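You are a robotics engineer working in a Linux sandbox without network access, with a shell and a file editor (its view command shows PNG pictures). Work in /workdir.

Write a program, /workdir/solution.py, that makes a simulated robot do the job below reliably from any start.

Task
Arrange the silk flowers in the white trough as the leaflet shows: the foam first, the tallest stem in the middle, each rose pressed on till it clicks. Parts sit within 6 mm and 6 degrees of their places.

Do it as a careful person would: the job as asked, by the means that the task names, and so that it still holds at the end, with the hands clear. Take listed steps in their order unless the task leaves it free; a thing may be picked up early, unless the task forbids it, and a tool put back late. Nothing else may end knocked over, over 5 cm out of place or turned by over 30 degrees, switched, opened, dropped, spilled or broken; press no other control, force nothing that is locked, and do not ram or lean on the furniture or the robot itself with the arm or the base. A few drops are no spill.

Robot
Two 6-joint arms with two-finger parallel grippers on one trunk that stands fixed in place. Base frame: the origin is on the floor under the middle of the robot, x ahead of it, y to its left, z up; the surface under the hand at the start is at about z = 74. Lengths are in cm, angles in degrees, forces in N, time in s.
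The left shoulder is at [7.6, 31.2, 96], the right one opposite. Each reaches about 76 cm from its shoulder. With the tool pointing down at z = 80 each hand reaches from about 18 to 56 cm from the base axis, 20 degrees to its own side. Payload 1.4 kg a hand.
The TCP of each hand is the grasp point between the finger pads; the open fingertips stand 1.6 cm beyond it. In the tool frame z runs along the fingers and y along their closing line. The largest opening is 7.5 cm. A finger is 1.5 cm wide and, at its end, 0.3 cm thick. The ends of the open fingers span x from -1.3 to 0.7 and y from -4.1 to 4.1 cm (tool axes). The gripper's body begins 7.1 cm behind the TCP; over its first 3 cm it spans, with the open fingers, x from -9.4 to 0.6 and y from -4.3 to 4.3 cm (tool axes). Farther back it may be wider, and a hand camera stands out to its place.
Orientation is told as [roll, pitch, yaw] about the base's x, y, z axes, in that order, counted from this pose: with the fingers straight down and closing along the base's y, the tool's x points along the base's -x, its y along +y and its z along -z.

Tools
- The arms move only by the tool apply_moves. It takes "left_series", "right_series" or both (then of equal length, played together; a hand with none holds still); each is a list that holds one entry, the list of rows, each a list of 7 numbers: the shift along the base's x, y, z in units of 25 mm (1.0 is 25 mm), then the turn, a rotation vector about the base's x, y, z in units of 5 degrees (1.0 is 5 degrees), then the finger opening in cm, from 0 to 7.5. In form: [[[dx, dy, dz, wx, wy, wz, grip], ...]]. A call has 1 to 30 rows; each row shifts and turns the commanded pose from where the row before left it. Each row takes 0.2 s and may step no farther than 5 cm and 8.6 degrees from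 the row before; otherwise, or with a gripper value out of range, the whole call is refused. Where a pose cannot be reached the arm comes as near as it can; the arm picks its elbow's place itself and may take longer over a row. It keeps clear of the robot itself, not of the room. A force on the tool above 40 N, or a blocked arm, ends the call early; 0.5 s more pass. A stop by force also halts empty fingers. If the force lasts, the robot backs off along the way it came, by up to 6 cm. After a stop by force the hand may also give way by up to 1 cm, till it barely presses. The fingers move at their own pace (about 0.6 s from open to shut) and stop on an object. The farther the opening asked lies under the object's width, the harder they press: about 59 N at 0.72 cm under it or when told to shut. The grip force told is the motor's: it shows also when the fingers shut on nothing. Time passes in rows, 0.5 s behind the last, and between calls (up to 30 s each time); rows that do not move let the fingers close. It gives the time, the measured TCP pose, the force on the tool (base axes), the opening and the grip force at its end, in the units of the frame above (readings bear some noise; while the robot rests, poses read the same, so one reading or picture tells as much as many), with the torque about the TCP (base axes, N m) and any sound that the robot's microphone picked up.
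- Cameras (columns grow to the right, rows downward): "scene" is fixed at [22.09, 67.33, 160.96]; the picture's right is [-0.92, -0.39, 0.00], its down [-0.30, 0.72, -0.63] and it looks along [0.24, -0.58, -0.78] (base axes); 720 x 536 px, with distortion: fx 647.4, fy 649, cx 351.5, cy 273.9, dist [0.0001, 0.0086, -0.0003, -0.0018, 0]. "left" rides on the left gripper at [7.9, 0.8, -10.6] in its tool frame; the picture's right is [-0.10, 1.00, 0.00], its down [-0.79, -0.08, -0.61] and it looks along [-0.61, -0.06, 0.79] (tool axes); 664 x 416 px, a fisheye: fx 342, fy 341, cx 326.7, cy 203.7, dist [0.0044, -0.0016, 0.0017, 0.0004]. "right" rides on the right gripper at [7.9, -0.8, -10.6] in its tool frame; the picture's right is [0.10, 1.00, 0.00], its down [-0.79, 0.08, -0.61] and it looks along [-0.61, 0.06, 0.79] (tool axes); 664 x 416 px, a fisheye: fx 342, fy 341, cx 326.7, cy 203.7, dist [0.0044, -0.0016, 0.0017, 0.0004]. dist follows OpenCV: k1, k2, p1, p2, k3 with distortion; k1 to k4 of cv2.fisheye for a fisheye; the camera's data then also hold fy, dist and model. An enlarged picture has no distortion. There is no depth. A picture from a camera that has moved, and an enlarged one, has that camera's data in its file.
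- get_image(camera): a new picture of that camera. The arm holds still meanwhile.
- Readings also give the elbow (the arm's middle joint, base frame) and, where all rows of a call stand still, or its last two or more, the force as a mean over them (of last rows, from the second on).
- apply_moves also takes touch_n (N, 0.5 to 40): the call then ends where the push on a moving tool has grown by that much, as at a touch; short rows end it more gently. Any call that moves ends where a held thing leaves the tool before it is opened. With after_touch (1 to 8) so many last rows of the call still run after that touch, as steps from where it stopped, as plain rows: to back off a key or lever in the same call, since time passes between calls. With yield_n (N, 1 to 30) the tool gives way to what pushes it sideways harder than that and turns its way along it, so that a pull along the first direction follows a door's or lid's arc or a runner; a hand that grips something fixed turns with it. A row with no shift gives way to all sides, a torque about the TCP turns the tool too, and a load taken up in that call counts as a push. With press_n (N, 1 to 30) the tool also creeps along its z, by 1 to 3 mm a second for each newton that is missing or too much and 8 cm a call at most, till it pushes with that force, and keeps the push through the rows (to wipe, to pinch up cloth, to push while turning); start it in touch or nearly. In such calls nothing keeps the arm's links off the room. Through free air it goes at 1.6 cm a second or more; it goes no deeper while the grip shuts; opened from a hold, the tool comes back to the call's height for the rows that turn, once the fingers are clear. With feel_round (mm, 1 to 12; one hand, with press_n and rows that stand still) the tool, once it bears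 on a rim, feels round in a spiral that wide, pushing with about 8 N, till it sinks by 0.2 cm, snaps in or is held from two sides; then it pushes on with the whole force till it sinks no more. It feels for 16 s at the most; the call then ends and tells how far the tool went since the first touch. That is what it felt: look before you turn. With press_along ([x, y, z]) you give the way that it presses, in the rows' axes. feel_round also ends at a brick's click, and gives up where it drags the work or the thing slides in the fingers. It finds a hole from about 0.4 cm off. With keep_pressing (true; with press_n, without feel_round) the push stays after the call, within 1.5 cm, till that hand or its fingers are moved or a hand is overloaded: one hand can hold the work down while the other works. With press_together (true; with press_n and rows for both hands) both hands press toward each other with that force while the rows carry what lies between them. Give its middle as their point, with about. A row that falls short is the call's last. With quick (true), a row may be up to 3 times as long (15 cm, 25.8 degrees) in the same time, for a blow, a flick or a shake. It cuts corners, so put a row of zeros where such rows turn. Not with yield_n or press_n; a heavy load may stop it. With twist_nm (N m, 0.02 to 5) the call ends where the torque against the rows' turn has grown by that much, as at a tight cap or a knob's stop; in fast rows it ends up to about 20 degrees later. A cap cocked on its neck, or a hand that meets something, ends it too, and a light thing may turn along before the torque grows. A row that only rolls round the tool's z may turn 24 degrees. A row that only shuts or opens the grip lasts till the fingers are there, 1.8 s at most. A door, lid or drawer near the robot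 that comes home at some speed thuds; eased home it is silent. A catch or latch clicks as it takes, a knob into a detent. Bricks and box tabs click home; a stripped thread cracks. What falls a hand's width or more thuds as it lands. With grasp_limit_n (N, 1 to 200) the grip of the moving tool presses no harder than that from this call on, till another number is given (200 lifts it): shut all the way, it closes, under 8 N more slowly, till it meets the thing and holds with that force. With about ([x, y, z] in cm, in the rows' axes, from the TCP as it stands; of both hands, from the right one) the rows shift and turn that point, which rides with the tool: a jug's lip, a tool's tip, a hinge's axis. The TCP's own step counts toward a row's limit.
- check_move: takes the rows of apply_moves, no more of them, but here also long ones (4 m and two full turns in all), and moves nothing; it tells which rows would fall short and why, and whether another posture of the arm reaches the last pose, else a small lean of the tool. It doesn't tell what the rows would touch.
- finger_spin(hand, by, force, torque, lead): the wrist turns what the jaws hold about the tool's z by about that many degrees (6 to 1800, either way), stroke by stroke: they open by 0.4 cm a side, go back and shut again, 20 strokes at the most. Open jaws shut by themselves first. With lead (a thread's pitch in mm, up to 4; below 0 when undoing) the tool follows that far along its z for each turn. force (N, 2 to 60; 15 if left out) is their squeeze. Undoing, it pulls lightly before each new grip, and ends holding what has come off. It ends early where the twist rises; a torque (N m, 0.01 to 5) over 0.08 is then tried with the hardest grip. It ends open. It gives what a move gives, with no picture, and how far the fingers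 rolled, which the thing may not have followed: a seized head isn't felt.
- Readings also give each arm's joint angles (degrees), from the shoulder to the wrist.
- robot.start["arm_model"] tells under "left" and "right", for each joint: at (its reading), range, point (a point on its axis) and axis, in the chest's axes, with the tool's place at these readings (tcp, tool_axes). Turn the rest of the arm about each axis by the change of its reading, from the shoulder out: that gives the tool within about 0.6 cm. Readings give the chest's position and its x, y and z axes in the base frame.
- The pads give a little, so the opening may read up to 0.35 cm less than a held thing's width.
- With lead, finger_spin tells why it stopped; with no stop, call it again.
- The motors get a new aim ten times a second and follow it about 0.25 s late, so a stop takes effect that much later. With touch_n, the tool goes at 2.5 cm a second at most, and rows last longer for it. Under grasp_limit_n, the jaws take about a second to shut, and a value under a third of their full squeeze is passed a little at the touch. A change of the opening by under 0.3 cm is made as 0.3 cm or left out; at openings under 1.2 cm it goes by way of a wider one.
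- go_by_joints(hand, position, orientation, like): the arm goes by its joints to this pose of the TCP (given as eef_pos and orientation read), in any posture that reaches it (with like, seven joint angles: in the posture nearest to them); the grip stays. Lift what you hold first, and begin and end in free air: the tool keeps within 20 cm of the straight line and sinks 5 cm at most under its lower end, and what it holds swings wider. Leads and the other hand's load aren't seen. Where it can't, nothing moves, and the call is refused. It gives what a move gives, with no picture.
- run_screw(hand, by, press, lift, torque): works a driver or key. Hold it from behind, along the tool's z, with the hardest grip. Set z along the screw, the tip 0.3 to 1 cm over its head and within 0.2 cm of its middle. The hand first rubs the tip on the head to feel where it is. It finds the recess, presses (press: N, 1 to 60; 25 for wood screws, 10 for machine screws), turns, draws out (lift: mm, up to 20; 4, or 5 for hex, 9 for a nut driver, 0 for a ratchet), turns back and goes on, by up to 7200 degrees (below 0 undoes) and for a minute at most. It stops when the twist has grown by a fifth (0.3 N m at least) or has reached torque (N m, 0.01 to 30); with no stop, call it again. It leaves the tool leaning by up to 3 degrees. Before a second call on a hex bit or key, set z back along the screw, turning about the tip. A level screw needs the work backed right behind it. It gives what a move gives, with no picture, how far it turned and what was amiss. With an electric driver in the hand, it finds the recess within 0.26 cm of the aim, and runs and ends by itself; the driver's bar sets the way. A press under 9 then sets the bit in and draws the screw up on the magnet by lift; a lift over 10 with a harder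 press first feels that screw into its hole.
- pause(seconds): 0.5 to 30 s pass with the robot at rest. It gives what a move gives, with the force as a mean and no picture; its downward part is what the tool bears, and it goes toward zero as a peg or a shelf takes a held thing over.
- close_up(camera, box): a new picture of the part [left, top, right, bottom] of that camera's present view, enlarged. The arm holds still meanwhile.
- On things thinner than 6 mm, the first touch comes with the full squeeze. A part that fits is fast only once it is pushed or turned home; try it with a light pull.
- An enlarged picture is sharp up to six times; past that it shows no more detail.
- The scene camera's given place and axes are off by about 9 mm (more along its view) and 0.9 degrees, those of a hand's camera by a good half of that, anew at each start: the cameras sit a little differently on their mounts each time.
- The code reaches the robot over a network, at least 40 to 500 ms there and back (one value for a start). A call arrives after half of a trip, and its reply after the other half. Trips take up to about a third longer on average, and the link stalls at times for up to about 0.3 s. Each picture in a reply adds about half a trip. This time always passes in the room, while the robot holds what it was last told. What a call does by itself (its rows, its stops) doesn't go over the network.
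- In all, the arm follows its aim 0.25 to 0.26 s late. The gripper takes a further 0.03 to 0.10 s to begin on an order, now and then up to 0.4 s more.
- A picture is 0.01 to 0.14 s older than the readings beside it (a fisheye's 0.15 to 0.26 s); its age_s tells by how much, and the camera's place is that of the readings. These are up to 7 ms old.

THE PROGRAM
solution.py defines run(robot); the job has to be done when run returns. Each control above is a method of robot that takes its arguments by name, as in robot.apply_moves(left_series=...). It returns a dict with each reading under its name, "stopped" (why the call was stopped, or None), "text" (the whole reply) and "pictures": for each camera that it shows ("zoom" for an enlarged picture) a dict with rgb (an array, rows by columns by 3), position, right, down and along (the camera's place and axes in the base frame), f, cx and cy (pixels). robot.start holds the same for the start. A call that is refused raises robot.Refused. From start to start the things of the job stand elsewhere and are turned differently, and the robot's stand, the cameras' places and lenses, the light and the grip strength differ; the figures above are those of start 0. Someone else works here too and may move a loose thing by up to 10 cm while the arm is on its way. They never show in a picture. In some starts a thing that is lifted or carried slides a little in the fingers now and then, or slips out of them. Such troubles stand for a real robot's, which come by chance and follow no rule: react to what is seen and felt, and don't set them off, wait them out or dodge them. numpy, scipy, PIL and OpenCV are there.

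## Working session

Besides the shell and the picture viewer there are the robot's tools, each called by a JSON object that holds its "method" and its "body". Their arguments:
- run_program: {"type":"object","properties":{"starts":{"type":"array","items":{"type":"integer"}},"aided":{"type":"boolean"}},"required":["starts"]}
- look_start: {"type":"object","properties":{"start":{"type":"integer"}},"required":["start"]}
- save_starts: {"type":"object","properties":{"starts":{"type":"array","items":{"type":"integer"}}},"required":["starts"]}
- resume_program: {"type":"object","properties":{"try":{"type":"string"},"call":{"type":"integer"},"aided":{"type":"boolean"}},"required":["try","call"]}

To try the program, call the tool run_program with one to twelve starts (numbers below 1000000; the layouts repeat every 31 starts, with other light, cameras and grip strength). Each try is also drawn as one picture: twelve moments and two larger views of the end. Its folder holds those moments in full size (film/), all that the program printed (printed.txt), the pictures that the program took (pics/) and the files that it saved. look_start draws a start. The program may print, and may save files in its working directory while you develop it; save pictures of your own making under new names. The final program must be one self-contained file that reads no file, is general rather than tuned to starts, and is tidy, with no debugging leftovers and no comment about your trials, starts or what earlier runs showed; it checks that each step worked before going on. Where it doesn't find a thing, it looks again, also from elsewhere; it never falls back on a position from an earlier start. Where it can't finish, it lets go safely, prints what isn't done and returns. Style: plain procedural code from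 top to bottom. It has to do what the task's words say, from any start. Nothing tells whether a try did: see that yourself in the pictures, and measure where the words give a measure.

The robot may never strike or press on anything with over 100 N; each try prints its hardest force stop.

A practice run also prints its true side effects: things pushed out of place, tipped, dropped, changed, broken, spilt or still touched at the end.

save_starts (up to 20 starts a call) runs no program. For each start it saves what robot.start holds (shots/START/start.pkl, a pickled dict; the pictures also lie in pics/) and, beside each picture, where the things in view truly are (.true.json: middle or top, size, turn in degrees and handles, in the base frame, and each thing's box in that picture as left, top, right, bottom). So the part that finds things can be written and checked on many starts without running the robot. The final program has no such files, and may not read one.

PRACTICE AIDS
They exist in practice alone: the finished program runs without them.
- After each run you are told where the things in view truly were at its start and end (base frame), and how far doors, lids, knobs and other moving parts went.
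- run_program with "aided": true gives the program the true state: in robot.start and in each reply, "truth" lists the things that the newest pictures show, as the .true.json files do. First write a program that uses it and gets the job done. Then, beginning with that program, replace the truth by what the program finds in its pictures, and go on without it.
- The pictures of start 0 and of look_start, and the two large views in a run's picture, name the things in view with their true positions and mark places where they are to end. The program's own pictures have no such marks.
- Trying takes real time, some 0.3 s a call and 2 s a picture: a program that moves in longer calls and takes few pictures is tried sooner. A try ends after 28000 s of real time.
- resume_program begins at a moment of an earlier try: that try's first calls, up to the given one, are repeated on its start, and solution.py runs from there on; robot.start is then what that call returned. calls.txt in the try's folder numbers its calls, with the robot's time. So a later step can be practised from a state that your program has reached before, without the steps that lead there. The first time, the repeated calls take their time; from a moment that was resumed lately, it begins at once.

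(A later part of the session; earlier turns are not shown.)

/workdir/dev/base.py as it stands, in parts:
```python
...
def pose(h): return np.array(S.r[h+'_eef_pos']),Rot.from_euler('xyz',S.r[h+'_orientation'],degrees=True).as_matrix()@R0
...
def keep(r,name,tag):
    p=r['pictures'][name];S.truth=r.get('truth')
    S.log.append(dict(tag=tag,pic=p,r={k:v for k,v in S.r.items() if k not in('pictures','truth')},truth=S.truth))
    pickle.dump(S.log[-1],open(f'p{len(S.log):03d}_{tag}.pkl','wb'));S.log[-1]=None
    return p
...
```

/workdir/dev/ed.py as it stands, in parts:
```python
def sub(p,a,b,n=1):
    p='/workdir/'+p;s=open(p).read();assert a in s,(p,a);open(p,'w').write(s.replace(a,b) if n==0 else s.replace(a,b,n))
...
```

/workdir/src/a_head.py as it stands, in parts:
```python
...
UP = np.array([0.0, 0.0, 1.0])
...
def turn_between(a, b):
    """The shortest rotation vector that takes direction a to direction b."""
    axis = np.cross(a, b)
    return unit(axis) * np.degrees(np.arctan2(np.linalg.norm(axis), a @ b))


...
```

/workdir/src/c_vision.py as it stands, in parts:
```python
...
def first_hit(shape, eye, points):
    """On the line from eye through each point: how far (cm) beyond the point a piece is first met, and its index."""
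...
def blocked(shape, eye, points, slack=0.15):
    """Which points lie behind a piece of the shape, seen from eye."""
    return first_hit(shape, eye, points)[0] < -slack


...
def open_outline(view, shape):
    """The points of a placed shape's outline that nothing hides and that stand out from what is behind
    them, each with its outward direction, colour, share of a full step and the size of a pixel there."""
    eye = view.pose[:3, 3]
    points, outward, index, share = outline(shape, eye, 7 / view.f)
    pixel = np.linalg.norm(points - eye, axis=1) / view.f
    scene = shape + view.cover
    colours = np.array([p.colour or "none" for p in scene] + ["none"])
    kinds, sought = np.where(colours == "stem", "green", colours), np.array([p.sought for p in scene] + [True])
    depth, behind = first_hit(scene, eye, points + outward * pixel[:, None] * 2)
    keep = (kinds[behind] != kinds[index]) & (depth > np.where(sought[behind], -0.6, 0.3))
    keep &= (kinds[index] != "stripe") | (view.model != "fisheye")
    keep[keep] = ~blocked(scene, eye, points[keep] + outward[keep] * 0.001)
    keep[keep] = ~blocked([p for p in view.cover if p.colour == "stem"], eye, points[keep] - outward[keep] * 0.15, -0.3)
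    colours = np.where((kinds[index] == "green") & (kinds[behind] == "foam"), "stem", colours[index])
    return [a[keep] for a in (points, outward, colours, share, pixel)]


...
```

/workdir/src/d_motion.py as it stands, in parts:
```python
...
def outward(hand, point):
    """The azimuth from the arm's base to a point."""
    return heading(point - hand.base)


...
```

```bash
cd /workdir; cat src/f_look.py
```

```text
# ---------------------------------------------------------------- looking

def view_of(picture, pose, white):
    return SimpleNamespace(rgb=picture["rgb"].astype(np.float32) / white, pose=pose, f=picture["f"],
                           fy=picture.get("fy", picture["f"]), cx=picture["cx"], cy=picture["cy"],
                           dist=picture.get("dist"), model=picture.get("model"), cover=[])


def snap(hand, points=None, margin=18):
    """A picture from a hand's camera: the whole view, or enlarged round the points."""
    if points is None:
        picture = hand.robot.get_image(camera=hand.name)["pictures"][hand.name]
    else:
        lens = view_of(hand.lens, tool(hand) @ hand.mount, hand.white)
        size = np.array(lens.rgb.shape[1::-1])
        pixels = np.clip(project(lens, np.asarray(points)), 0, size)
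        half = np.clip((pixels.max(0) - pixels.min(0)).max() / 2 + margin, 45, 207)
        middle = np.clip((pixels.max(0) + pixels.min(0)) / 2, half, size - half)
        box = [int(c) for c in (*(middle - half), *(middle + half))]
        picture = hand.robot.close_up(camera=hand.name, box=box)["pictures"]["zoom"]
    hand.read = camera_pose(picture) @ inverse(hand.told_mount)
    return view_of(picture, tool(hand) @ hand.mount, hand.white)


def screened(view, hand, thing):
    """The view, with everything noted that may hide parts of the thing; for None, only the hands with their loads."""
    view.cover = placed(view.pose @ inverse(hand.mount), gripper_shape(hand.width))
    view.cover += arm_shape(hand.other)
    view.cover += [p for t in hand.things if (held(t) if thing is None else not rides_on(t, thing))
                   for p in placed(where(t), t.shape, plain=True)]
    return view


def calibrate(hand):
    """Finds how the camera sits on the hand, from the open fingertips against the far background."""
    tips = fingertips_shape(hand.width)
    best = (0, None)
    for azimuth, tilt in ((15, 62), (35, 70), (0, 75)):
        move(hand, tool_pose(hand.base + (30, 0, 104), hand.side * azimuth, tilt))
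        view = snap(hand, corners([p for p in tips if p.colour], tool(hand)), 35)
        for nearer in (0, 1, -1, 2, -2):
            guess = frame(nearer * unit(view.pose[:3, 3] - tool(hand)[:3, 3])) @ tool(hand)
            pose, quality = best_fit([view], tips, guess, (1, 1, 1, 0.1, 0.1, 3), 0.9)
            best = max(best, (quality, inverse(pose) @ view.pose), key=lambda b: b[0])
        if best[0] > 0.8:
            break
    if best[0] < 0.7:
        raise Trouble(f"the {hand.name} camera does not show the fingertips")
    hand.mount = best[1]


def anchor(hand, view, thing, pose):
    """A thing that stands on the table was seen at a pose. Shares the difference out between the
    thing's place and the hand's errors (a Kalman step), so that the hand and its view agree with it."""
    relative = inverse(tool(hand)) @ pose
    tcp, seen = hand.read[:3, 3], hand.read @ relative
    seen = turn_about(tcp, turn_between(seen[:3, 2], UP)) @ seen
    lever = np.r_[np.radians(np.cross(UP, seen[:3, 3] - tcp)[:2]), 1]
    noise = 3.0 ** 2 * np.outer(lever, lever) + np.diag([0.8, 0.8, 0.5]) ** 2
    state = np.r_[thing.local[:2, 3], heading(thing.local[:3, 0])]
    news = np.r_[seen[:2, 3], heading(seen[:3, 0])] - state
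    news[2] = (news[2] + 180) % 360 - 180
    print('   anchor', hand.name, thing.name, news, 'none' if thing.doubt is None else round(news @ np.linalg.solve(thing.doubt + noise, news), 1))  #dbg
    if thing.doubt is None or news @ np.linalg.solve(thing.doubt + noise, news) > 16:
        thing.doubt = np.eye(3) * 1e4
    gain = thing.doubt @ np.linalg.inv(thing.doubt + noise)
    thing.doubt = thing.doubt - gain @ thing.doubt
    x, y, yaw = state + gain @ news
    thing.local = frame((x, y, thing.local[2, 3]), turn((0, 0, yaw)))
    correct(hand, thing.local @ inverse(relative))
    view.pose = tool(hand) @ hand.mount


def sight(hand, thing, reach=6.0, swing=15.0):
    """Looks for a thing on the table from where the hand is. Gives the view, or None if it isn't seen."""
    shape, slack = whole(thing, hand.things), (2, 2, 2, 5, 5, 5)
    view = screened(snap(hand), hand, thing)
    pose, quality = best_fit([view], shape, thing.local, slack, tries=0)
    if quality < 0.85:
        guess, _ = search(view, shape, thing.local, reach, swing)
        pose, quality = max((pose, quality), best_fit([view], shape, guess, slack, 0.8), key=lambda r: r[1])
    if quality < 0.7 or np.linalg.norm(turn_between(pose[:3, 2], UP)) > 12:
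        return None
    anchor(hand, view, thing, pose)
    return view


def confirm(hand, thing):
    """Sees from where the hand is that a thing on the table still stands in its place."""
    place = thing.local[:3, 3]
    if not sight(hand, thing, 12) or np.linalg.norm(thing.local[:3, 3] - place) > 2.5:
        raise Trouble(f"the {thing.name} is not where it was")


def sight_stem(hand, stem, points):
    """An enlarged view of the points, with the hand anchored on the head of a standing stem; None if that isn't seen."""
    view = screened(snap(hand, points, 30), hand, None)
    head = stem.shape + [lathe([(1, -1), (1, stem.grip - 5)], sides=6)]
    head += [p for t in hand.things if t is not stem and not held(t)
             for p in placed(inverse(where(stem)) @ where(t), t.shape, plain=True)]
    pose, quality = best_fit([view], head, where(stem), (1, 1, 1, 1.5, 1.5, 0.01), 0.9, (0, 0, stem.grip))
    if quality < 0.6:
        return None
    view.pose = where(stem) @ inverse(pose) @ view.pose
    correct(hand, view.pose @ inverse(hand.mount))
    return view


def close_look(hand, thing, points, margin=18):
    """An enlarged view of the points, with the hand anchored on a thing in it; None if that isn't seen."""
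    view = screened(snap(hand, points, margin), hand, thing)
    pose, quality = best_fit([view], whole(thing, hand.things), thing.local, (1, 1, 1, 2, 2, 2), 0.85)
    if quality < 0.65:
        return None
    anchor(hand, view, thing, pose)
    return view


def view_pose(hand, point, azimuth, elevation, distance, lift=16):
    """The tool pose from which the camera sees a point, lift degrees clear of the fingertips."""
    pose = tool_pose((0, 0, 0), azimuth, 52.4 + lift - elevation)
    sight_line = towards(azimuth) * np.cos(np.radians(elevation)) - UP * np.sin(np.radians(elevation))
    return frame(point - sight_line * distance - apply(pose, hand.told_mount[:3, 3])) @ pose


def look_from(hand, points, azimuth, elevation, distance, screens=(), unlike=None):
    """Takes the hand to a free pose near the wished one from which its camera sees the points, past the
    things in screens and from well aside of the azimuth unlike. Gives the azimuth that it looks in."""
    middle = (points.max(0) + points.min(0)) / 2
    body, near = loaded(hand), obstacles(hand)
    other = arm_shape(hand.other) + [p for t in screens for p in placed(where(t), t.shape)]
    lens = view_of(hand.lens, np.eye(4), hand.white)
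    azimuth, elevation = (azimuth, elevation) + RANDOM.uniform(-1, 1, 2) * hand.whim
    queue = sorted((abs(a) / 8 + abs(e) / 8 + abs(d) / 4, False, azimuth + a, elevation + e, distance + d)
                   for a in range(-32, 33, 8) for e in (0, -8, 8, 16, -16) for d in (0, 4, -4, 8, 13))
    barred = []
    while queue and len(barred) < 10:
        cost, weighed, *wish = heapq.heappop(queue)
        pose = view_pose(hand, middle, *wish)
        if not weighed:
            if (unlike is None or abs(wish[0] - unlike) > 22) and reach_margin(hand, pose) > 5 and clearance(body, pose, near) > 4:
                lens.pose = pose @ hand.mount
                seen = in_picture(lens, project(lens, points), 15) & ~blocked(other + placed(pose, body), lens.pose[:3, 3], points)
                heapq.heappush(queue, (cost + 12 * (1 - seen.mean()), True, *wish))
        elif all(np.linalg.norm(pose[:3, 3] - place) > 4.5 for place in barred):
            route = route_to(hand, pose)
            if route:
                print('   look', hand.name, np.round(wish), 'cost %.1f' % cost, len(barred))  #dbg
                travel(hand, pose, route)
                return wish[0]
            barred.append(pose[:3, 3])
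    raise Trouble(f"the {hand.name} hand finds no place to look from")


def locate(hand, thing):
    """Finds a thing on the table near its last known place, from one lookout after another.
    Where it stands well away from that place, a second look has to bear that out."""
    for swing, elevation, distance, reach in ((0, 50, 37, 9), (0, 60, 42, 15), (25, 55, 40, 15), (-25, 55, 40, 15), (0, 50, 36, 15)):
        place = thing.local[:3, 3]
        look_from(hand, apply(thing.local, thing.cloud[::20]), outward(hand, place) + swing, elevation, distance)
        view = sight(hand, thing, reach, 37.5)
        if view and np.linalg.norm(thing.local[:3, 3] - place) < 3:
            return view
    raise Trouble(f"the {thing.name} is not to be seen")


def stereo(hand, ground, points, azimuths, elevation, distance, screens=()):
    """Two enlarged views of the points from different sides, as poses on the thing ground.
    The hand starts at the nearer lookout."""
    local = apply(inverse(ground.local), points)
    facing = heading(tool(hand)[:3, 1]) - 90
    views, taken = [], None
    for azimuth in sorted(azimuths, key=lambda a: abs(a - facing)):
        taken = look_from(hand, apply(ground.local, local), azimuth, elevation, distance, screens, taken)
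        view = close_look(hand, ground, apply(ground.local, local))
        if view is None:
            confirm(hand, ground)
            view = close_look(hand, ground, apply(ground.local, local))
        if view is None:
            raise Trouble(f"the {ground.name} is not seen well enough")
        views.append((view, inverse(ground.local) @ view.pose))
    for view, relative in views:
        view.pose = ground.local @ relative
    return [view for view, _ in views]
```

```bash
cd /workdir; cat src/g_steps.py
```

```text
# ---------------------------------------------------------------- the steps

def make_things():
    """The things of the job, at the places where the search for them begins."""
    trough = make_thing("trough", TROUGH, on_table(49, 4, -90))
    foam = make_thing("foam", FOAM, on_table(37, 1, -90), width=3.1)
    stem_stand = make_thing("stem stand", STEM_STAND, on_table(50, 37, -90))
    rose_stand = make_thing("rose stand", ROSE_STAND, on_table(50, -29, -90))
    kinds = [("tall stem", 17.9), ("medium stem", 14.3), ("medium stem", 14.3), ("short stem", 10.7), ("short stem", 10.7)]
    shapes = [(name, stem_shape(length), length - 1.5, 1.25) for name, length in kinds] + [("leaf sprig", SPRIG, 12.0, 1.9)] * 2
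    stems = [make_thing(name, shape, frame((*at, SEAT)), stem_stand, grip, width)
             for (name, shape, grip, width), at in zip(shapes, TUBES)]
    roses = [make_thing(colour + " rose", rose_shape(colour), frame((*at, SEAT)), rose_stand, 2.7, 3.66)
             for colour, at in zip(("blue", "blue", "white", "white", "pink"), CUPS)]
    return trough, foam, stem_stand, rose_stand, stems, roses


def sort_roses(view, stand, roses):
    """Tells by their colours which rose sits in which cup of the stand."""
    patch = np.array([(x, y, SEAT + 3.2) for x in (-0.9, -0.3, 0.3, 0.9) for y in (-0.9, -0.3, 0.3, 0.9)])
    rgb = sample(view.rgb, project(view, apply(stand.local, [patch + (*at, 0) for at in CUPS])))
    scores = np.array([likeness(rgb, rose.name.split()[0]).mean(1) for rose in roses])
    chosen = linear_sum_assignment(scores, maximize=True)
    print('colours', chosen[1], scores[chosen])  #dbg
    if scores[chosen].min() < 0.25:
        raise Trouble("the colours of the roses are not clear")
    for rose, cup in zip(roses, chosen[1]):
        rose.local = frame((*CUPS[cup], SEAT))


def park(hand):
    """Takes an empty hand out of the way and opens it."""
    rest = tool_pose(hand.base + (26, 0, 106), 0, 35)
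    if np.linalg.norm(between(tool(hand), rest)[:3]) > 3:
        travel(hand, rest)
    if hand.grip < 7.5:
        open_to(hand, 7.5)


def hold(hand, thing, pose):
    """Moves the held thing to a pose close by."""
    goal = pose @ inverse(thing.local)
    move(hand, goal, pace=1.0)
    settle(hand, goal, pivot=thing.local[:3, 3])


def lower(hand, thing, pose, step=0.5):
    """Takes the held thing straight down to a pose in short steps, each aimed anew. Tells how far above it it stopped."""
    goal = pose @ inverse(thing.local)
    left, behind = tool(hand)[2, 3] - goal[2, 3], 0.0
    while left > 0.1 and behind < 1.2:
        wanted = max(0.0, left - step)
        move(hand, raised(goal, wanted), pace=0.3)
        left = tool(hand)[2, 3] - goal[2, 3]
        behind = max(0.0, behind + left - wanted - 0.05)
    show(hand, 'lower %.2f %.2f' % (left, behind))  #dbg
    return left


def take_foam(hand, foam, trough):
    ground = foam.on or foam
    locate(hand, ground)
    grasps = [tool_pose((0, 0, FOAM_HEIGHT + 0.4), 0, tilt) for tilt in range(20, 50, 5)]
    grasp = max(grasps, key=lambda g: min(12, *(reach_margin(hand, raised(where(t), z) @ g) for t in (foam, trough) for z in (0, 9))))
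    open_to(hand, 7.5)
    travel(hand, raised(where(foam), 3.5) @ grasp)
    confirm(hand, ground)
    move(hand, raised(where(foam), 2) @ grasp, where(foam) @ grasp, pace=1.0)
    settle(hand, where(foam) @ grasp, 0.15)
    shut(hand, 30)
    if not 2.5 < hand.width < FOAM_WIDTH:
        raise Trouble("the foam is not in the hand")
    attach(foam, hand, where(foam))
    move(hand, raised(tool(hand), 8), pace=1.5)


def measure_foam(eye, foam, trough, width, elevation=35):
    """The foam's pose on the trough, as the free hand's camera sees it."""
    shape = [piece(p.points * (1, width / FOAM_WIDTH, 1), p.colour) for p in FOAM]
    points = np.r_[corners(TROUGH[:1], trough.local), corners(FOAM[:1], where(foam))][::7]
    views = [screened(view, eye, foam) for view in stereo(eye, trough, points, (15, 45), elevation, 40)]
    pose, quality = best_fit(views, shape, where(foam), (1.5, 1.5, 1.5, 4, 6, 4), 0.8)
    print('foam off', pp(inverse(trough.local) @ pose))  #dbg
    if quality < 0.6:
        raise Trouble("the foam is not seen at the trough")
    return inverse(trough.local) @ pose


def put_foam(hand, foam, trough):
    eye = hand.other
    travel(hand, raised(trough.local, RIM + 1.5) @ inverse(foam.local))
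    correct(hand, trough.local @ measure_foam(eye, foam, trough, hand.width) @ inverse(foam.local))
    aim = 0.0
    for _ in range(10):
        hold(hand, foam, trough.local @ frame((aim, 0, RIM + 0.7)))
        off = measure_foam(eye, foam, trough, hand.width)
        attach(foam, hand, trough.local @ off)
        if abs(off[0, 3] - aim) > 0.15 or abs(off[1, 3]) > 0.4 or np.linalg.norm(turn_of(off)) > 1.5:
            continue
        lower(hand, foam, trough.local @ frame((aim, 0, RIM - 2)))
        off = measure_foam(eye, foam, trough, hand.width)
        attach(foam, hand, trough.local @ off)
        if off[2, 3] + 14.6 * abs(off[2, 0]) < RIM - 1.2:
            break
        aim = np.clip(aim - 0.15 * np.sign(off[2, 0]), -0.3, 0.3)
        move(hand, raised(tool(hand), RIM + 1.5 - off[2, 3]), pace=1.0)
    else:
        raise Trouble("the foam does not go into the trough")
    lower(hand, foam, raised(trough.local, FLOOR), 0.8)
    open_to(hand, 7.0)
    attach(foam, trough, raised(trough.local, FLOOR))
    move(hand, raised(tool(hand), 6))


def is_down(foam):
    return foam.local[2, 3] + 14.6 * abs(foam.local[2, 0]) < FLOOR + 0.5


def check_foam(eye, foam, trough):
    """Sees that the foam lies flat on the trough's floor. From then on the two are found as one."""
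    off = measure_foam(eye, foam, trough, FOAM_WIDTH, 45)
    attach(foam, trough, trough.local @ off)
    if not is_down(foam):
        raise Trouble("the foam is not down in the trough")
    pose = where(foam)
    attach(foam, None, raised(on_table(*pose[:2, 3], heading(pose[:3, 0])), FLOOR))
    foam.doubt = trough.doubt
    attach(trough, foam, trough.local)


BACK_OFF = frame((0, 0, -5))
ACROSS = 52
SIGHT_LINE = [piece([(7.9, -0.8, -15.6), (7.9, 0.8, -15.6), (2, -0.6, -1), (2, 0.6, -1), (0.6, 0, -2)])]


def upright(position, azimuth):
    return frame(position, turn((0, 0, azimuth)))


def ease(hand, poses, opening, points):
    """How easily the hand takes up the poses: the least of its clearance (cm) and its reach."""
    body = gripper_shape(opening)
    reach = min(reach_margin(hand, pose) for pose in poses) / 8
    return min(reach, 1.5) if reach < 0 else min(reach, 1.5, *(clearance(body, pose, points) for pose in poses))


def best_azimuth(hand, foot, grasp, rise, opening, points, widest=180):
    """The azimuth, up to widest either way, from which the hand best gets at a part with its foot there,
    backs off it and lifts it, and best sees it on the way in; with its merit."""
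    options = []
    for swing in range(-70, 71, 7):
        azimuth = outward(hand, foot) + swing
        pose = upright(foot, azimuth) @ grasp
        poses = [pose, pose @ frame((0, 0, -2.5)), pose @ BACK_OFF, raised(pose, rise / 2), raised(pose, rise)]
        if abs(azimuth) <= widest:
            hidden = clearance(SIGHT_LINE, pose, points) < 0.2
            options.append((ease(hand, poses, opening, points) - abs(swing) / 150 - 0.4 * hidden, azimuth))
    return max(options)


def plan_grasp(hand, part, goal):
    """The azimuth and the grasp with which to take an upright part, so that it can be set down with its foot at the goal."""
    points = obstacles(hand, part)
    tilts, widest = ((40, 45, 50, 35, 55), ACROSS) if "rose" in part.name else ((35, 40, 30, 45, 50, 55), 180)
    options = []
    for k, tilt in enumerate(tilts):
        grasp = tool_pose((0, 0, part.grip), 0, tilt)
        here, azimuth = best_azimuth(hand, where(part)[:3, 3], grasp, 4.5, part.width + 2, points)
        there, _ = best_azimuth(hand, goal, grasp, 3.5 if "rose" in part.name else 6.0, part.width + 1, points, widest)
        options.append((min(here, there) + 0.1 * (here + there) - 0.05 * k, azimuth, grasp))
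    return max(options, key=lambda option: option[0])[1:]


def along(thing, *heights):
    return apply(where(thing), [(0, 0, z) for z in heights])


def fit_upright(views, hand, thing, slack, enough=0.85):
    """Fits a round thing in a hand's views; slack is sideways (cm), lengthways (cm) and lean (degrees)."""
    views = [screened(view, hand, thing) for view in views]
    side, length, lean = slack
    return best_fit(views, whole(thing, hand.things), where(thing), (side, side, length, lean, lean, 0.01), enough, (0, 0, thing.grip))


def take_part(hand, part, goal):
    """Draws a stem, sprig or rose out of its stand."""
    stand = part.on
    locate(hand, stand)
    azimuth, grasp = plan_grasp(hand, part, goal)
    attach(part, stand, upright(where(part)[:3, 3], azimuth))
    open_to(hand, part.width + 2)
    travel(hand, where(part) @ grasp @ BACK_OFF)
    if not ("stem" in part.name and sight_stem(hand, part, along(part, part.grip + 1.5, part.grip - 5))):
        confirm(hand, stand)
    move(hand, where(part) @ grasp @ frame((0, 0, -3)), where(part) @ grasp, pace=1.0)
    settle(hand, where(part) @ grasp, 0.15)
    shut(hand, 200)
    show(hand, 'shut')  #dbg
    if abs(hand.width - part.width) > 0.45:
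        raise Trouble(f"the {part.name} is not in the hand")
    attach(part, hand, where(part))
    move(hand, raised(tool(hand), 4.8), pace=1.0)


def let_go(hand, part):
    """Opens as far as the neighbours of a part allow, and backs off it."""
    points, pose = obstacles(hand, part), tool(hand)
    gap = max((0.5, 0.75, 1.0), key=lambda gap: min(gap, clearance(gripper_shape(part.width + 2 * gap), pose, points)))
    open_to(hand, part.width + 2 * gap)
    move(hand, tool(hand) @ BACK_OFF, pace=1.5)


def view_stems(eye, stems, foam, *heights):
    """Two views of stems at the foam, from a height above their feet up to their heads."""
    places = [apply(inverse(foam.local), where(stem)[:3, 3])[0] for stem in stems]
    points = [apply(foam.local, [(x, 0, FOAM_HEIGHT) for x in HOLES if min(abs(x - place) for place in places) < 8])]
    points += [along(stem, *heights, stem.grip + 1) for stem in stems]
    others = [t for t in eye.things if rides_on(t, foam) and t.grip and not any(rides_on(t, stem) for stem in stems)]
    return stereo(eye, foam, np.vstack(points), (-25 * eye.side, -60 * eye.side), 28, 34, others)


def measure_stem(hand, stem, foam, mouth, slack):
    """Finds the held stem at a hole's mouth with the free hand's camera. Gives its foot's offset from the mouth,
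    its lean and whether it was seen well."""
    pose, quality = fit_upright(view_stems(hand.other, [stem], foam, 0, 3, 6), hand.other, stem, (slack, 1.0, 4))
    if quality < 0.35:
        raise Trouble(f"the {stem.name} is not seen over the foam")
    correct(hand, pose @ inverse(stem.local))
    print('stem off', pose[:3, 3] - apply(foam.local, mouth), turn_between(pose[:3, 2], UP))  #dbg
    return pose[:3, 3] - apply(foam.local, mouth), turn_between(pose[:3, 2], UP), quality > 0.5


def put_stem(hand, stem, foam, hole, depth):
    """Sets a stem or sprig into a hole of the foam and lets go of it at that depth."""
    mouth = (hole, 0, FOAM_HEIGHT)
    _, azimuth = best_azimuth(hand, apply(foam.local, mouth) - UP * depth, inverse(stem.local), depth + 2.5, stem.width + 1, obstacles(hand))
    travel(hand, upright(apply(foam.local, mouth) + UP * 2.5, azimuth) @ inverse(stem.local))
    seen = False
    for k in range(6):
        off, lean, seen = measure_stem(hand, stem, foam, mouth, 0.6 if seen else 1.2)
        straight = turn(lean) @ where(stem)[:3, :3]
        hold(hand, stem, frame(apply(foam.local, mouth) + UP * 0.6, straight))
        if k and seen and np.linalg.norm(off[:2]) < 0.25 and np.linalg.norm(lean) < 1.5:
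            break
    else:
        raise Trouble(f"the {stem.name} does not line up with its hole")
    if lower(hand, stem, frame(apply(foam.local, mouth) - UP * depth, straight), 0.7) > 0.6:
        raise Trouble(f"the {stem.name} does not go into its hole")
    attach(stem, foam, frame(apply(foam.local, mouth) - UP * DEPTH, straight))
    let_go(hand, stem)


def check_stems(eye, stems, foam):
    """Notes how stems or sprigs stand in the foam."""
    views = view_stems(eye, stems, foam, 4, 7)
    for stem in stems:
        pose, quality = fit_upright(views, eye, stem, (0.5, 0.7, 3))
        print('in foam', stem.name, pp(inverse(foam.local) @ pose), 'q %.2f' % quality)  #dbg
        if quality < 0.5:
            raise Trouble(f"the {stem.name} is not seen in the foam")
        attach(stem, foam, pose)


def stray(stem, height):
    """The offset, along the foam's axes, of a point of a stem from where it is when that stands upright in the nearest hole."""
    point = apply(stem.local, (0, 0, height))
    return point - (min(HOLES, key=lambda x: abs(x - point[0])), 0, FOAM_HEIGHT - DEPTH + height)


def is_planted(stem, foam):
    return stem.on is foam and np.linalg.norm(stray(stem, 0)[:2]) < 0.5 and stray(stem, 0)[2] < 0.55


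def droop(stem):
    """How far sideways a stem's lean takes its rose."""
    return np.linalg.norm(stray(stem, stem.grip + 2.6)[:2])


def measure_rose(hand, rose, stem):
    """Finds the held rose against the stem below it, where the lines of sight from both hands meet.
    Gives its offset from its seat."""
    points = np.r_[along(stem, stem.grip - 4, stem.grip), along(rose, 0, 3)]
    lines = []
    for eye in (hand, hand.other):
        view = sight_stem(eye, stem, points)
        if view is None:
            raise Trouble(f"the {stem.name} is not seen under the {rose.name}")
        pose, quality = best_fit([screened(view, eye, rose)], SOCKET, where(rose), (1, 1, 1, 2, 2, 0.01), 0.85, (0, 0, 0.6))
        if quality < 0.55:
            raise Trouble(f"the {rose.name} is not seen over its stem")
        attach(rose, hand, pose)
        lines.append((pose[:3, 3], unit(pose[:3, 3] - view.pose[:3, 3])))
    aside = [np.eye(3) - 0.98 * np.outer(way, way) for _, way in lines]
    foot = np.linalg.solve(sum(aside), sum(a @ point for a, (point, _) in zip(aside, lines)))
    attach(rose, hand, frame(foot, pose[:3, :3]))
    print('rose off', pp(frame(-seat_of(stem)) @ where(rose)), 'gap', lines[0][0] - foot, lines[1][0] - foot)  #dbg
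    return foot - seat_of(stem)


def seat_of(stem):
    return along(stem, stem.grip + 0.6)[0]


def press(hand):
    """Presses straight down till a click is heard, then eases off. The soft joints yield outward and
    upward under the load, so the command leads the other way. Tells whether it clicked."""
    start = tool(hand)
    ahead = towards(outward(hand, start[:3, 3]))
    lead = np.r_[-0.3 * ahead - 0.5 * UP, 0.85 * np.cross(UP, ahead)]
    for k in range(40):
        drift = between(tool(hand), start) * (1, 1, 0, 1, 1, 1)
        lead += 0.15 * drift
        stopped = play(hand, rows_of(lead + 0.6 * drift, 0.4) + [np.zeros(6)] * 2)
        clicked = any(word in str(hand.reply.get("heard")) for word in ("snap", "click"))
        if clicked or stopped or hand.reply[hand.name + "_force"][2] > 32 or np.linalg.norm(drift[:2]) > 0.8:
            break
    show(hand, 'pressed %s %s %s %s' % (clicked, k, lead, between(start, tool(hand))))  #dbg
    for k in range(30):
        drift = between(tool(hand), start)
        if drift[2] < 0.45 and hand.reply[hand.name + "_force"][2] < 4:
            break
        play(hand, rows_of(drift * (0.8, 0.8, 0, 0.8, 0.8, 0.8) - 2 * lead, 0.5) + [np.zeros(6)] * 2)
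    show(hand, 'eased %s %s' % (k, between(start, tool(hand))))  #dbg
    return clicked


def put_rose(hand, rose, stem, foam):
    eye = hand.other
    _, azimuth = best_azimuth(hand, seat_of(stem), inverse(rose.local), 3.5, rose.width + 1, obstacles(hand), ACROSS)
    travel(hand, upright(seat_of(stem) + UP * 3.4, azimuth) @ inverse(rose.local))
    points = np.r_[along(stem, stem.grip - 3, stem.grip - 1, stem.grip), along(rose, 0, 0.5)]
    others = [t for t in hand.things if rides_on(t, foam) and t.grip and t is not stem]
    print('az', azimuth)  #dbg
    look_from(eye, points, max(azimuth - 65, -ACROSS), 12, 33, others, azimuth)
    confirm(eye, foam)
    for k in range(8):
        off = measure_rose(hand, rose, stem)
        straight = turn(turn_between(where(rose)[:3, 2], where(stem)[:3, 2])) @ where(rose)[:3, :3]
        hold(hand, rose, frame(seat_of(stem) + UP * 1.3, straight))
        if k and np.linalg.norm(off[:2]) < 0.2:
            lower(hand, rose, frame(seat_of(stem) + UP * 0.4, straight), 0.35)
            off = measure_rose(hand, rose, stem)
            if off[2] < 0.65 and np.linalg.norm(off[:2]) < 0.25:
                break
            move(hand, raised(tool(hand), 1.5), pace=0.5)
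    else:
        raise Trouble(f"the {rose.name} does not go on its pin")
    park(eye)
    if not press(hand):
        raise Trouble(f"the {rose.name} does not click")
    attach(rose, stem, frame(seat_of(stem), where(stem)[:3, :3]))
    stand_up(hand, rose, stem, foam)


def stand_up(hand, rose, stem, foam):
    """Swings a gripped rose about its stem's hole until the stem stands upright, and lets go of it there."""
    for _ in range(4):
        check_stems(hand.other, [stem], foam)
        if droop(stem) < 0.13:
            break
        swing = np.cross(foam.local[:3, :3] @ stray(stem, stem.grip + 2.6), UP) / (stem.grip + 2.6 - DEPTH / 2)
        settle(hand, turn_about(along(stem, DEPTH / 2)[0], np.degrees(swing)) @ tool(hand), 0.05)
    let_go(hand, rose)


def straighten(hand, rose, stem, foam):
    """Takes hold of a rose on a leaning stem, if there is room for that, and stands it up."""
    points, options = obstacles(hand, stem), []
    for tilt in (45, 50, 55, 60, 65):
        grasp = tool_pose((0, 0, rose.grip), 0, tilt)
        merit, azimuth = best_azimuth(hand, seat_of(stem), grasp, 0, rose.width + 1.5, points, ACROSS)
        options.append((merit, where(rose) @ upright((0, 0, 0), azimuth - heading(where(rose)[:3, 0])) @ grasp))
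    merit, goal = max(options, key=lambda option: option[0])
    print('straighten', hand.name, rose.name, merit)  #dbg
    if merit < -0.2:
        return
    park(hand.other)
    open_to(hand, rose.width + 1.5)
    travel(hand, goal @ BACK_OFF)
    if not sight_stem(hand, stem, along(stem, stem.grip - 4, stem.grip + 3)):
        raise Trouble(f"the {stem.name} is not where it was")
    move(hand, goal @ frame((0, 0, -3)), goal, pace=1.0)
    settle(hand, goal, 0.1)
    shut(hand, 5)
    stand_up(hand, rose, stem, foam)
    check_stems(hand.other, [stem], foam)
```

```bash
cd /workdir; cat src/h_run.py; cat dev/x2.py dev/hooks.py dev/build.py dev/ed.py dev/sv.py dev/refit.py dev/why.py
```

```text
# ---------------------------------------------------------------- the job

def load_of(hand):
    return next((t for t in hand.things if t.on is hand), None)


def withdraw(hand):
    """Takes a hand away from the work: up with what it holds, or else open, back and out of the way."""
    points = obstacles(hand)
    if load_of(hand):
        rise = next((z for z in range(9) if clearance(loaded(hand), raised(tool(hand), z), points) > 1.5), 8)
        move(hand, raised(tool(hand), rise + 0.5), pace=1.0)
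        return
    if clearance(loaded(hand), tool(hand), points) < 1.5:
        open_to(hand, min(7.5, max(hand.grip, hand.width + 1.5)))
        move(hand, tool(hand) @ BACK_OFF, pace=1.5)
    park(hand)


def attempt(hands, step, *arguments):
    """Does a step, beginning anew after any trouble. Tells whether it got done."""
    for k in range(4):
        try:
            for hand in hands:
                hand.whim = 6.0 * k
                if k:
                    withdraw(hand)
            step(*arguments)
            return True
        except (Trouble, hands[0].robot.Refused) as trouble:
            print(f"Trouble: {trouble}.")
    return False


def survey(left, right, stem_stand, rose_stand, roses):
    for hand, stand in ((left, stem_stand), (right, rose_stand)):
        calibrate(hand)
        view = locate(hand, stand)
    sort_roses(view, rose_stand, roses)


def set_foam(hand, foam, trough):
    if foam.on is None:
        locate(hand, foam)
        park(hand)
    locate(hand.other, trough)
    park(hand.other)
    if not held(foam) and not (foam.on is trough and is_down(foam)):
        take_foam(hand, foam, trough)
    if held(foam):
        put_foam(hand, foam, trough)
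    check_foam(hand.other, foam, trough)


def set_stem(hand, stem, foam, hole):
    depth = DEPTH - 0.15 if "stem" in stem.name else 1.6
    if hand.whim:
        locate(hand.other, foam)
    park(hand.other)
    if not held(stem) and not is_planted(stem, foam):
        take_part(hand, stem, apply(foam.local, (hole, 0, FOAM_HEIGHT - depth)))
    if held(stem):
        put_stem(hand, stem, foam, hole, depth)
    check_stems(hand.other, [stem], foam)
    if not is_planted(stem, foam):
        raise Trouble(f"the {stem.name} is not down in its hole")


def set_rose(hand, rose, stem, foam):
    if hand.whim:
        locate(hand.other, foam)
    park(hand.other)
    if rose.on is not stem and not held(rose):
        take_part(hand, rose, seat_of(stem))
    if held(rose):
        put_rose(hand, rose, stem, foam)
    check_stems(hand.other, [stem], foam)
    for _ in range(2):
        if droop(stem) > 0.35:
            straighten(hand, rose, stem, foam)


def look_over(left, right, stems, roses, foam):
    """Sees that all stems are down in their holes, and stands up those that have come to lean."""
    park(left)
    check_stems(right, stems, foam)
    for rose in roses:
        if droop(rose.on) > 0.5:
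            hand = left if rose.on.local[0, 3] < -2 else right
            park(hand)
            straighten(hand, rose, rose.on, foam)
    if not all(is_planted(stem, foam) for stem in stems) or max(droop(rose.on) for rose in roses) > 0.6:
        raise Trouble("not all stems stand as they should")


def plan(left, right, trough, foam, stem_stand, rose_stand, stems, roses):
    """The steps in the leaflet's order: what each is about, its function and its arguments."""
    holes = (0, 4.6, -4.6, 9.2, -9.2, 13.2, -13.2)
    planting = [(stem.name, set_stem, left, stem, foam, hole) for stem, hole in zip(stems, holes)]
    pressing = [(rose.name, set_rose, right, rose, stems[k], foam) for rose, k in zip(roses, (3, 4, 1, 2, 0))]
    return [("first look", survey, left, right, stem_stand, rose_stand, roses), ("foam", set_foam, left, foam, trough),
            *planting[:5], *pressing, *planting[5:], ("last look", look_over, left, right, stems[:5], roses, foam)]


def run(robot):
    trough, foam, stem_stand, rose_stand, stems, roses = made = make_things()
    things = [trough, foam, stem_stand, rose_stand, *stems, *roses]
    left, right = hands = make_hand(robot, "left", things), make_hand(robot, "right", things)
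    left.other, right.other = right, left
    steps = plan(left, right, *made)
    while steps and attempt(hands, *steps[0][1:]):
        steps.pop(0)
    for hand in hands:
        attempt([hand], withdraw, hand)
    if steps:
        print("Not done: " + ", ".join(step[0] for step in steps) + ".")
    else:
        print("The flowers are arranged.")
_run=run;_attempt=attempt;_plan=plan;_K=[0];_S=[None]
def plan(L,R,*made): _S[0]=made;return _plan(L,R,*made)
def attempt(hands,step,*a):
    if len(hands)>1: checkpoint(str(_K[0]),hands[0],_S[0]);print('== step',step.__name__,[getattr(x,'name',x) for x in a if not isinstance(x,list)]);_K[0]+=1
    return _attempt(hands,step,*a)
def run(robot): _run(Counted(robot))
def resume(robot,run,k,stop=99):
    L,R,made=restore(run,str(k),robot);_K[0]=k
    for step in plan(L,R,*made)[k:stop]:
        if not attempt((L,R),*step[1:]): break
import pickle as _pk, os as _os, time as _time
np.set_printoptions(precision=2,suppress=True,linewidth=200)
_N=[0]
_log=open('log.txt','w');_print=print
def print(*a):
    _print(*a,file=_log,flush=True)
    if str(a[0]).startswith(('Trouble','Not done','The flowers')): _print(*a,'[call %d view %d]'%(_R[0].n,_N[0]));_print('      at call',_R[0].n,file=_log)
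_R=[None]
_snap=snap
def snap(hand,*a,**k):
    v=_snap(hand,*a,**k);_N[0]+=1;v.n=_N[0];v.tool=tool(hand);v.read=hand.read;v.hand=hand.name;v.white=hand.white;v.joints=hand.reply[hand.name+'_joint angles'];v.width=hand.width
    d=dict(vars(v));d['rgb']=cv2.imencode('.webp',np.clip(v.rgb*hand.white+.5,0,255).astype(np.uint8),[cv2.IMWRITE_WEBP_QUALITY,101])[1]
    _pk.dump(d,open(f'v{v.n:03d}.pkl','wb'));return v
_best_fit=best_fit
def best_fit(views,shape,pose,slack,*a,**k):
    t=_time.time();r=_best_fit(views,shape,pose,slack,*a,**k)
    ns=[v.n for v in views if hasattr(v,'n')];d=inverse(pose)@r[0]
    _pk.dump(dict(ns=ns,poses=[v.pose for v in views],hands=[v.cover for v in views],shape=shape,guess=pose,slack=slack,pose=r[0],q=r[1],a=a,k=k),open(f'f{_N[0]:03d}_{len([f for f in _os.listdir(".") if f.startswith("f%03d_"%_N[0])])}.pkl','wb'))
    print('   fit',ns,len(shape),shape[0].colour,'q %.2f'%r[1],r[0][:3,3],'moved',d[:3,3],turn_of(d).round(1),'%.1fs'%(_time.time()-t))
    return r
def show(h,tag=''):
    r=h.reply;n=h.name;print(tag,r['time_s'],tool(h)[:3,3],r[n+'_orientation'],'F',r.get(n+'_mean force',r[n+'_force']),'w',r[n+'_width'],r[n+'_gripper_force'],'off',h.offset,'ask',turn_of(h.askew).round(1),r['stopped'] or '',[l for l in r['text'].split('\n') if 'sound' in l.lower() or 'click' in l.lower()] or '')
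class Counted:
    def __init__(s,robot,n=0): s.r=robot;s.n=n;s.start=robot.start;s.Refused=robot.Refused;_R[0]=s
    def __getattr__(s,name):
        f=getattr(s.r,name)
        def g(**k):
            r=f(**k);s.n+=1
            if r.get('stopped') or 'heard' in r['text']: print('   !! call',s.n,name,'stopped:',r.get('stopped'),'| heard:',repr(r.get('heard')))
            if 'short' in r['text']: print('   ! short',s.n,name,[l.replace('would fall short','').replace('the arm would meet the robot','').replace(' reaches the last pose','')[:130] for l in r['text'].split('\n') if 'short' in l])
            return r
        return g
def checkpoint(tag,L,*state):
    robot=L.robot;L.robot=L.other.robot=None
    _pk.dump((robot.n,_N[0],L,state),open(f'cp_{tag}.pkl','wb'));L.robot=L.other.robot=robot;print('== checkpoint',tag,'call',robot.n,'t',L.reply['time_s'])
def restore(run,tag,robot):
    import glob
    n,_N[0],L,state=_pk.load(open(glob.glob(f'/workdir/runs/{run}*/cp_{tag}.pkl')[0],'rb'));L.robot=L.other.robot=Counted(robot,n);return (L,L.other,*state)
def pp(p): return f'{p[:3,3]} lean {turn_between(UP,p[:3,2])[:2].round(1)} yaw {heading(p[:3,0]):.1f}'
import glob,sys
src=''.join(open(f).read() for f in sorted(glob.glob('/workdir/src/[a-z]_*.py')))
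if len(sys.argv)>1:
    src+='\n\n'+open('/workdir/dev/hooks.py').read()
    if sys.argv[1]!='-': src+='\n\n'+open(sys.argv[1]).read().replace("exec(open('/workdir/dev/x2.py').read())",open('/workdir/dev/x2.py').read())
else:
    src=''.join(l for l in src.splitlines(True) if not l.rstrip().endswith('#dbg'))
open('/workdir/solution.py','w').write(src.rstrip()+'\n')
def sub(p,a,b,n=1):
    p='/workdir/'+p;s=open(p).read();assert a in s,(p,a);open(p,'w').write(s.replace(a,b) if n==0 else s.replace(a,b,n))
def cut(p,a,b,new):
    p='/workdir/'+p;s=open(p).read();i=s.index(a);j=s.index(b,i) if b else len(s);open(p,'w').write(s[:i]+new+s[j:])
import sys,pickle,glob,time,os
for _f in sorted(glob.glob('/workdir/src/[a-z]_*.py')): exec(compile(open(_f).read(),_f,'exec'))
np.set_printoptions(precision=2,suppress=True,linewidth=200)
def load(f): return pickle.load(open(f,'rb'))
def rundir(r): return f'/workdir/runs/{r}' if os.path.isdir(f'/workdir/runs/{r}') else sorted(glob.glob(f'/workdir/runs/{r}*'))[-1]
def getv(r,n):
    v=SimpleNamespace(**load(f'{rundir(r)}/v{n:03d}.pkl'));v.rgb=cv2.imdecode(v.rgb,1).astype(np.float32)/v.white;return v
def getf(r,name):
    f=SimpleNamespace(**load(f'{rundir(r)}/f{name}.pkl'));f.views=[getv(r,n) for n in f.ns]
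    for v,p,h in zip(f.views,f.poses,f.hands): v.pose=p;v.cover=h
    for q in f.shape+sum(f.hands,[]): q.sought=getattr(q,'sought',bool(q.colour))
    return f
def overlay(v,shapes,sc=1,im=None):
    if im is None: im=cv2.resize(np.clip(v.rgb[:,:,::-1]*1.15,0,255).astype(np.uint8),None,fx=sc,fy=sc,interpolation=cv2.INTER_CUBIC)
    for sh in shapes:
        e=find_edges(v,sh,4)
        for u,s,c in zip(project(v,e.points),e.shift,e.clear):
            cv2.circle(im,tuple(int(round(x*16)) for x in (u+.5)*sc-.5),20,(0,255,255) if c>.5 and abs(s)<2 else (0,0,255),-1,cv2.LINE_AA,4)
    return im
def montage(ims,n,out='/workdir/tmp/a.png',sc=1,labels=None):
    ims=[cv2.resize(i,None,fx=sc,fy=sc,interpolation=cv2.INTER_AREA) if sc!=1 else i for i in ims]
    H=max(i.shape[0] for i in ims);W=max(i.shape[1] for i in ims)
    M=np.zeros(((len(ims)+n-1)//n*H,n*W,3),np.uint8)
    for k,i in enumerate(ims):
        M[k//n*H:k//n*H+i.shape[0],k%n*W:k%n*W+i.shape[1]]=i
        if labels: cv2.putText(M,str(labels[k]),(k%n*W+3,k//n*H+14),0,.45,(255,0,255),1)
    cv2.imwrite(out,M)
def shown(r,n):
    v=getv(r,n);sh={}
    for f in sorted(glob.glob(f'{rundir(r)}/f[0-9]*.pkl')):
        if not 0<=int(os.path.basename(f)[1:4])-n<8: continue
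        f=load(f)
        if n in f['ns']:
            i=f['ns'].index(n);key=(len(f['shape']),f['shape'][0].colour)
            if key not in sh or f['q']>sh[key][0]['q']: sh[key]=(f,i)
    im=np.clip(v.rgb[:,:,::-1]*1.15,0,255).astype(np.uint8)
    for f,i in sh.values():
        v.pose=f['poses'][i];v.cover=f['hands'][i];im=overlay(v,[placed(f['pose'],f['shape'])],im=im)
    return im[::-1,::-1].copy()
if __name__=='__main__':
    ns=[int(a) for a in sys.argv[4:]]
    montage([shown(sys.argv[1],n) for n in ns],int(sys.argv[2]),sc=float(sys.argv[3]),labels=ns)
# refit.py cols scale RUN/START:name ...   refits with the present code and draws
exec(open('/workdir/dev/sv.py').read().split("if __name__")[0])
ims=[];labels=[]
for a in sys.argv[3:]:
    r,names=a.split(':');r=r.replace('/','_start')
    for name in names.split(','):
        f=getf(r,name);sh=SPRIG if len(f.shape)==2 else f.shape
        k=dict(f.k);k.pop('tries',None) if k.get('tries',1) else None
        pose,q=best_fit(f.views,sh,f.guess,np.array(f.slack,float),*f.a,**k)
        print(a,name,'%.2f %.2f'%(f.q,q),(inverse(f.guess)@pose)[:3,3],turn_of(inverse(f.guess)@pose))
        for v in f.views:
            ims.append(overlay(v,[placed(pose,sh)])[::-1,::-1].copy());labels.append(f'{r[1:3]}/{r[9:]} {name} {q:.2f}')
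montage(ims,int(sys.argv[1]),sc=float(sys.argv[2]),labels=labels)
# why.py cols scale RUN:n,n ...  (n negative: counted back from the last fitted view)
exec(open('/workdir/dev/sv.py').read().split("if __name__")[0])
ims=[];labels=[]
for a in sys.argv[3:]:
    r,ns=a.split(':');r=r.replace('/','_start')
    last=max(int(os.path.basename(f)[1:4]) for f in glob.glob(f'{rundir(r)}/f[0-9]*.pkl'))
    for n in ns.split(','):
        n=int(n);n=n if n>0 else last+n
        im=shown(r,n);ims.append(im);labels.append(f'{r[4:]} {n}')
montage(ims,int(sys.argv[1]),sc=float(sys.argv[2]),labels=labels)
```

```bash
cd /workdir; cp -r src tmp/src_v4; cat dev/bench.py; python3 - <<'E'
exec(open('/workdir/dev/ed.py').read())
sub('src/f_look.py','if best[0] < 0.7:','if best[0] < 0.6:')
sub('src/f_look.py','''    if quality < 0.7 or np.linalg.norm(turn_between(pose[:3, 2], UP)) > 12:
        return None''','''    expected = np.linalg.norm(pose[:3, 3] - thing.local[:3, 3]) < 1.2
    if quality < (0.58 if expected else 0.7) or np.linalg.norm(turn_between(pose[:3, 2], UP)) > 12:
        return None''')
sub('src/f_look.py','''for a in range(-32, 33, 8) for e in (0, -8, 8, 16, -16) for d in (0, 4, -4, 8, 13))''','''for a in range(-40, 41, 8) for e in (0, -8, 8, 16, -16) for d in (0, 4, -4, 8, 13, 18))''')
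sub('src/c_vision.py','''    keep[keep] = ~blocked([p for p in view.cover if p.colour == "stem"], eye, points[keep] - outward[keep] * 0.15, -0.3)
''','''    rivals = [p for p in view.cover if p.colour in ("stem", "green")]
    for inward in (0.15, 0.4):
        keep[keep] = (kinds[index[keep]] != "green") | (first_hit(rivals, eye, points[keep] - outward[keep] * inward)[1] < 0)
''')
E
python3 dev/refit.py 4 0.5 039/12:131_0,131_1 039/15:163_1; ls runs/039_start15/f16[2-5]*
```

```text
exec(open('/workdir/dev/sv.py').read().split("if __name__")[0])
import collections
out=[]
for pat in sys.argv[1:]:
  for d in sorted(glob.glob(f'/workdir/runs/{pat}*')):
    r=os.path.basename(d)
    for fn in sorted(glob.glob(d+'/f[0-9]*.pkl')):
        name=os.path.basename(fn)[1:-4];f=getf(r,name)
        sh=f.shape
        if len(sh)==2: sh=SPRIG
        k=dict(f.k);k.pop('tries',None) if k.get('tries',1) else None
        t=time.time();pose,q=best_fit(f.views,sh,f.guess,np.array(f.slack,float),*f.a,**k);t=time.time()-t
        piv=f.a[1] if len(f.a)>1 else (0,0,0)
        kind=f'{sh[0].colour}{min(len(sh),5) if sh[0].colour=="stem" else ""}/{len(f.ns)}'
        out.append((kind,r,name,f.q,q,np.linalg.norm(apply(pose,piv)-apply(f.pose,piv)),t))
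by=collections.defaultdict(list)
for o in out: by[o[0]].append(o)
for k,v in by.items():
    a=np.array([o[3:] for o in v])
    print(k,len(v),'old',np.percentile(a[:,0],[0,5,25,50]),'new',np.percentile(a[:,1],[0,5,25,50]),'t %.2f'%a[:,3].mean())
    print('    ','; '.join('%s %s %.2f>%.2f d%.1f'%(o[1][1:].replace('_start','/'),*o[2:6]) for o in v if o[4]<0.6 or o[5]>0.4 or o[3]<0.6))
039/12:131_0,131_1 131_0 0.90 0.90 [-0.34 -0.12  0.07] [-0.11 -0.01 -0.  ]
039/12:131_0,131_1 131_1 1.00 0.66 [-1.59 -1.69  0.11] [-0.01 -0.06 -0.  ]
039/15:163_1 163_1 0.85 0.68 [0.12 0.15 0.36] [-2.65 -0.14  0.02]
runs/039_start15/f162_0.pkl
runs/039_start15/f163_0.pkl
runs/039_start15/f163_1.pkl
runs/039_start15/f164_0.pkl
runs/039_start15/f165_0.pkl
runs/039_start15/f165_1.pkl
```

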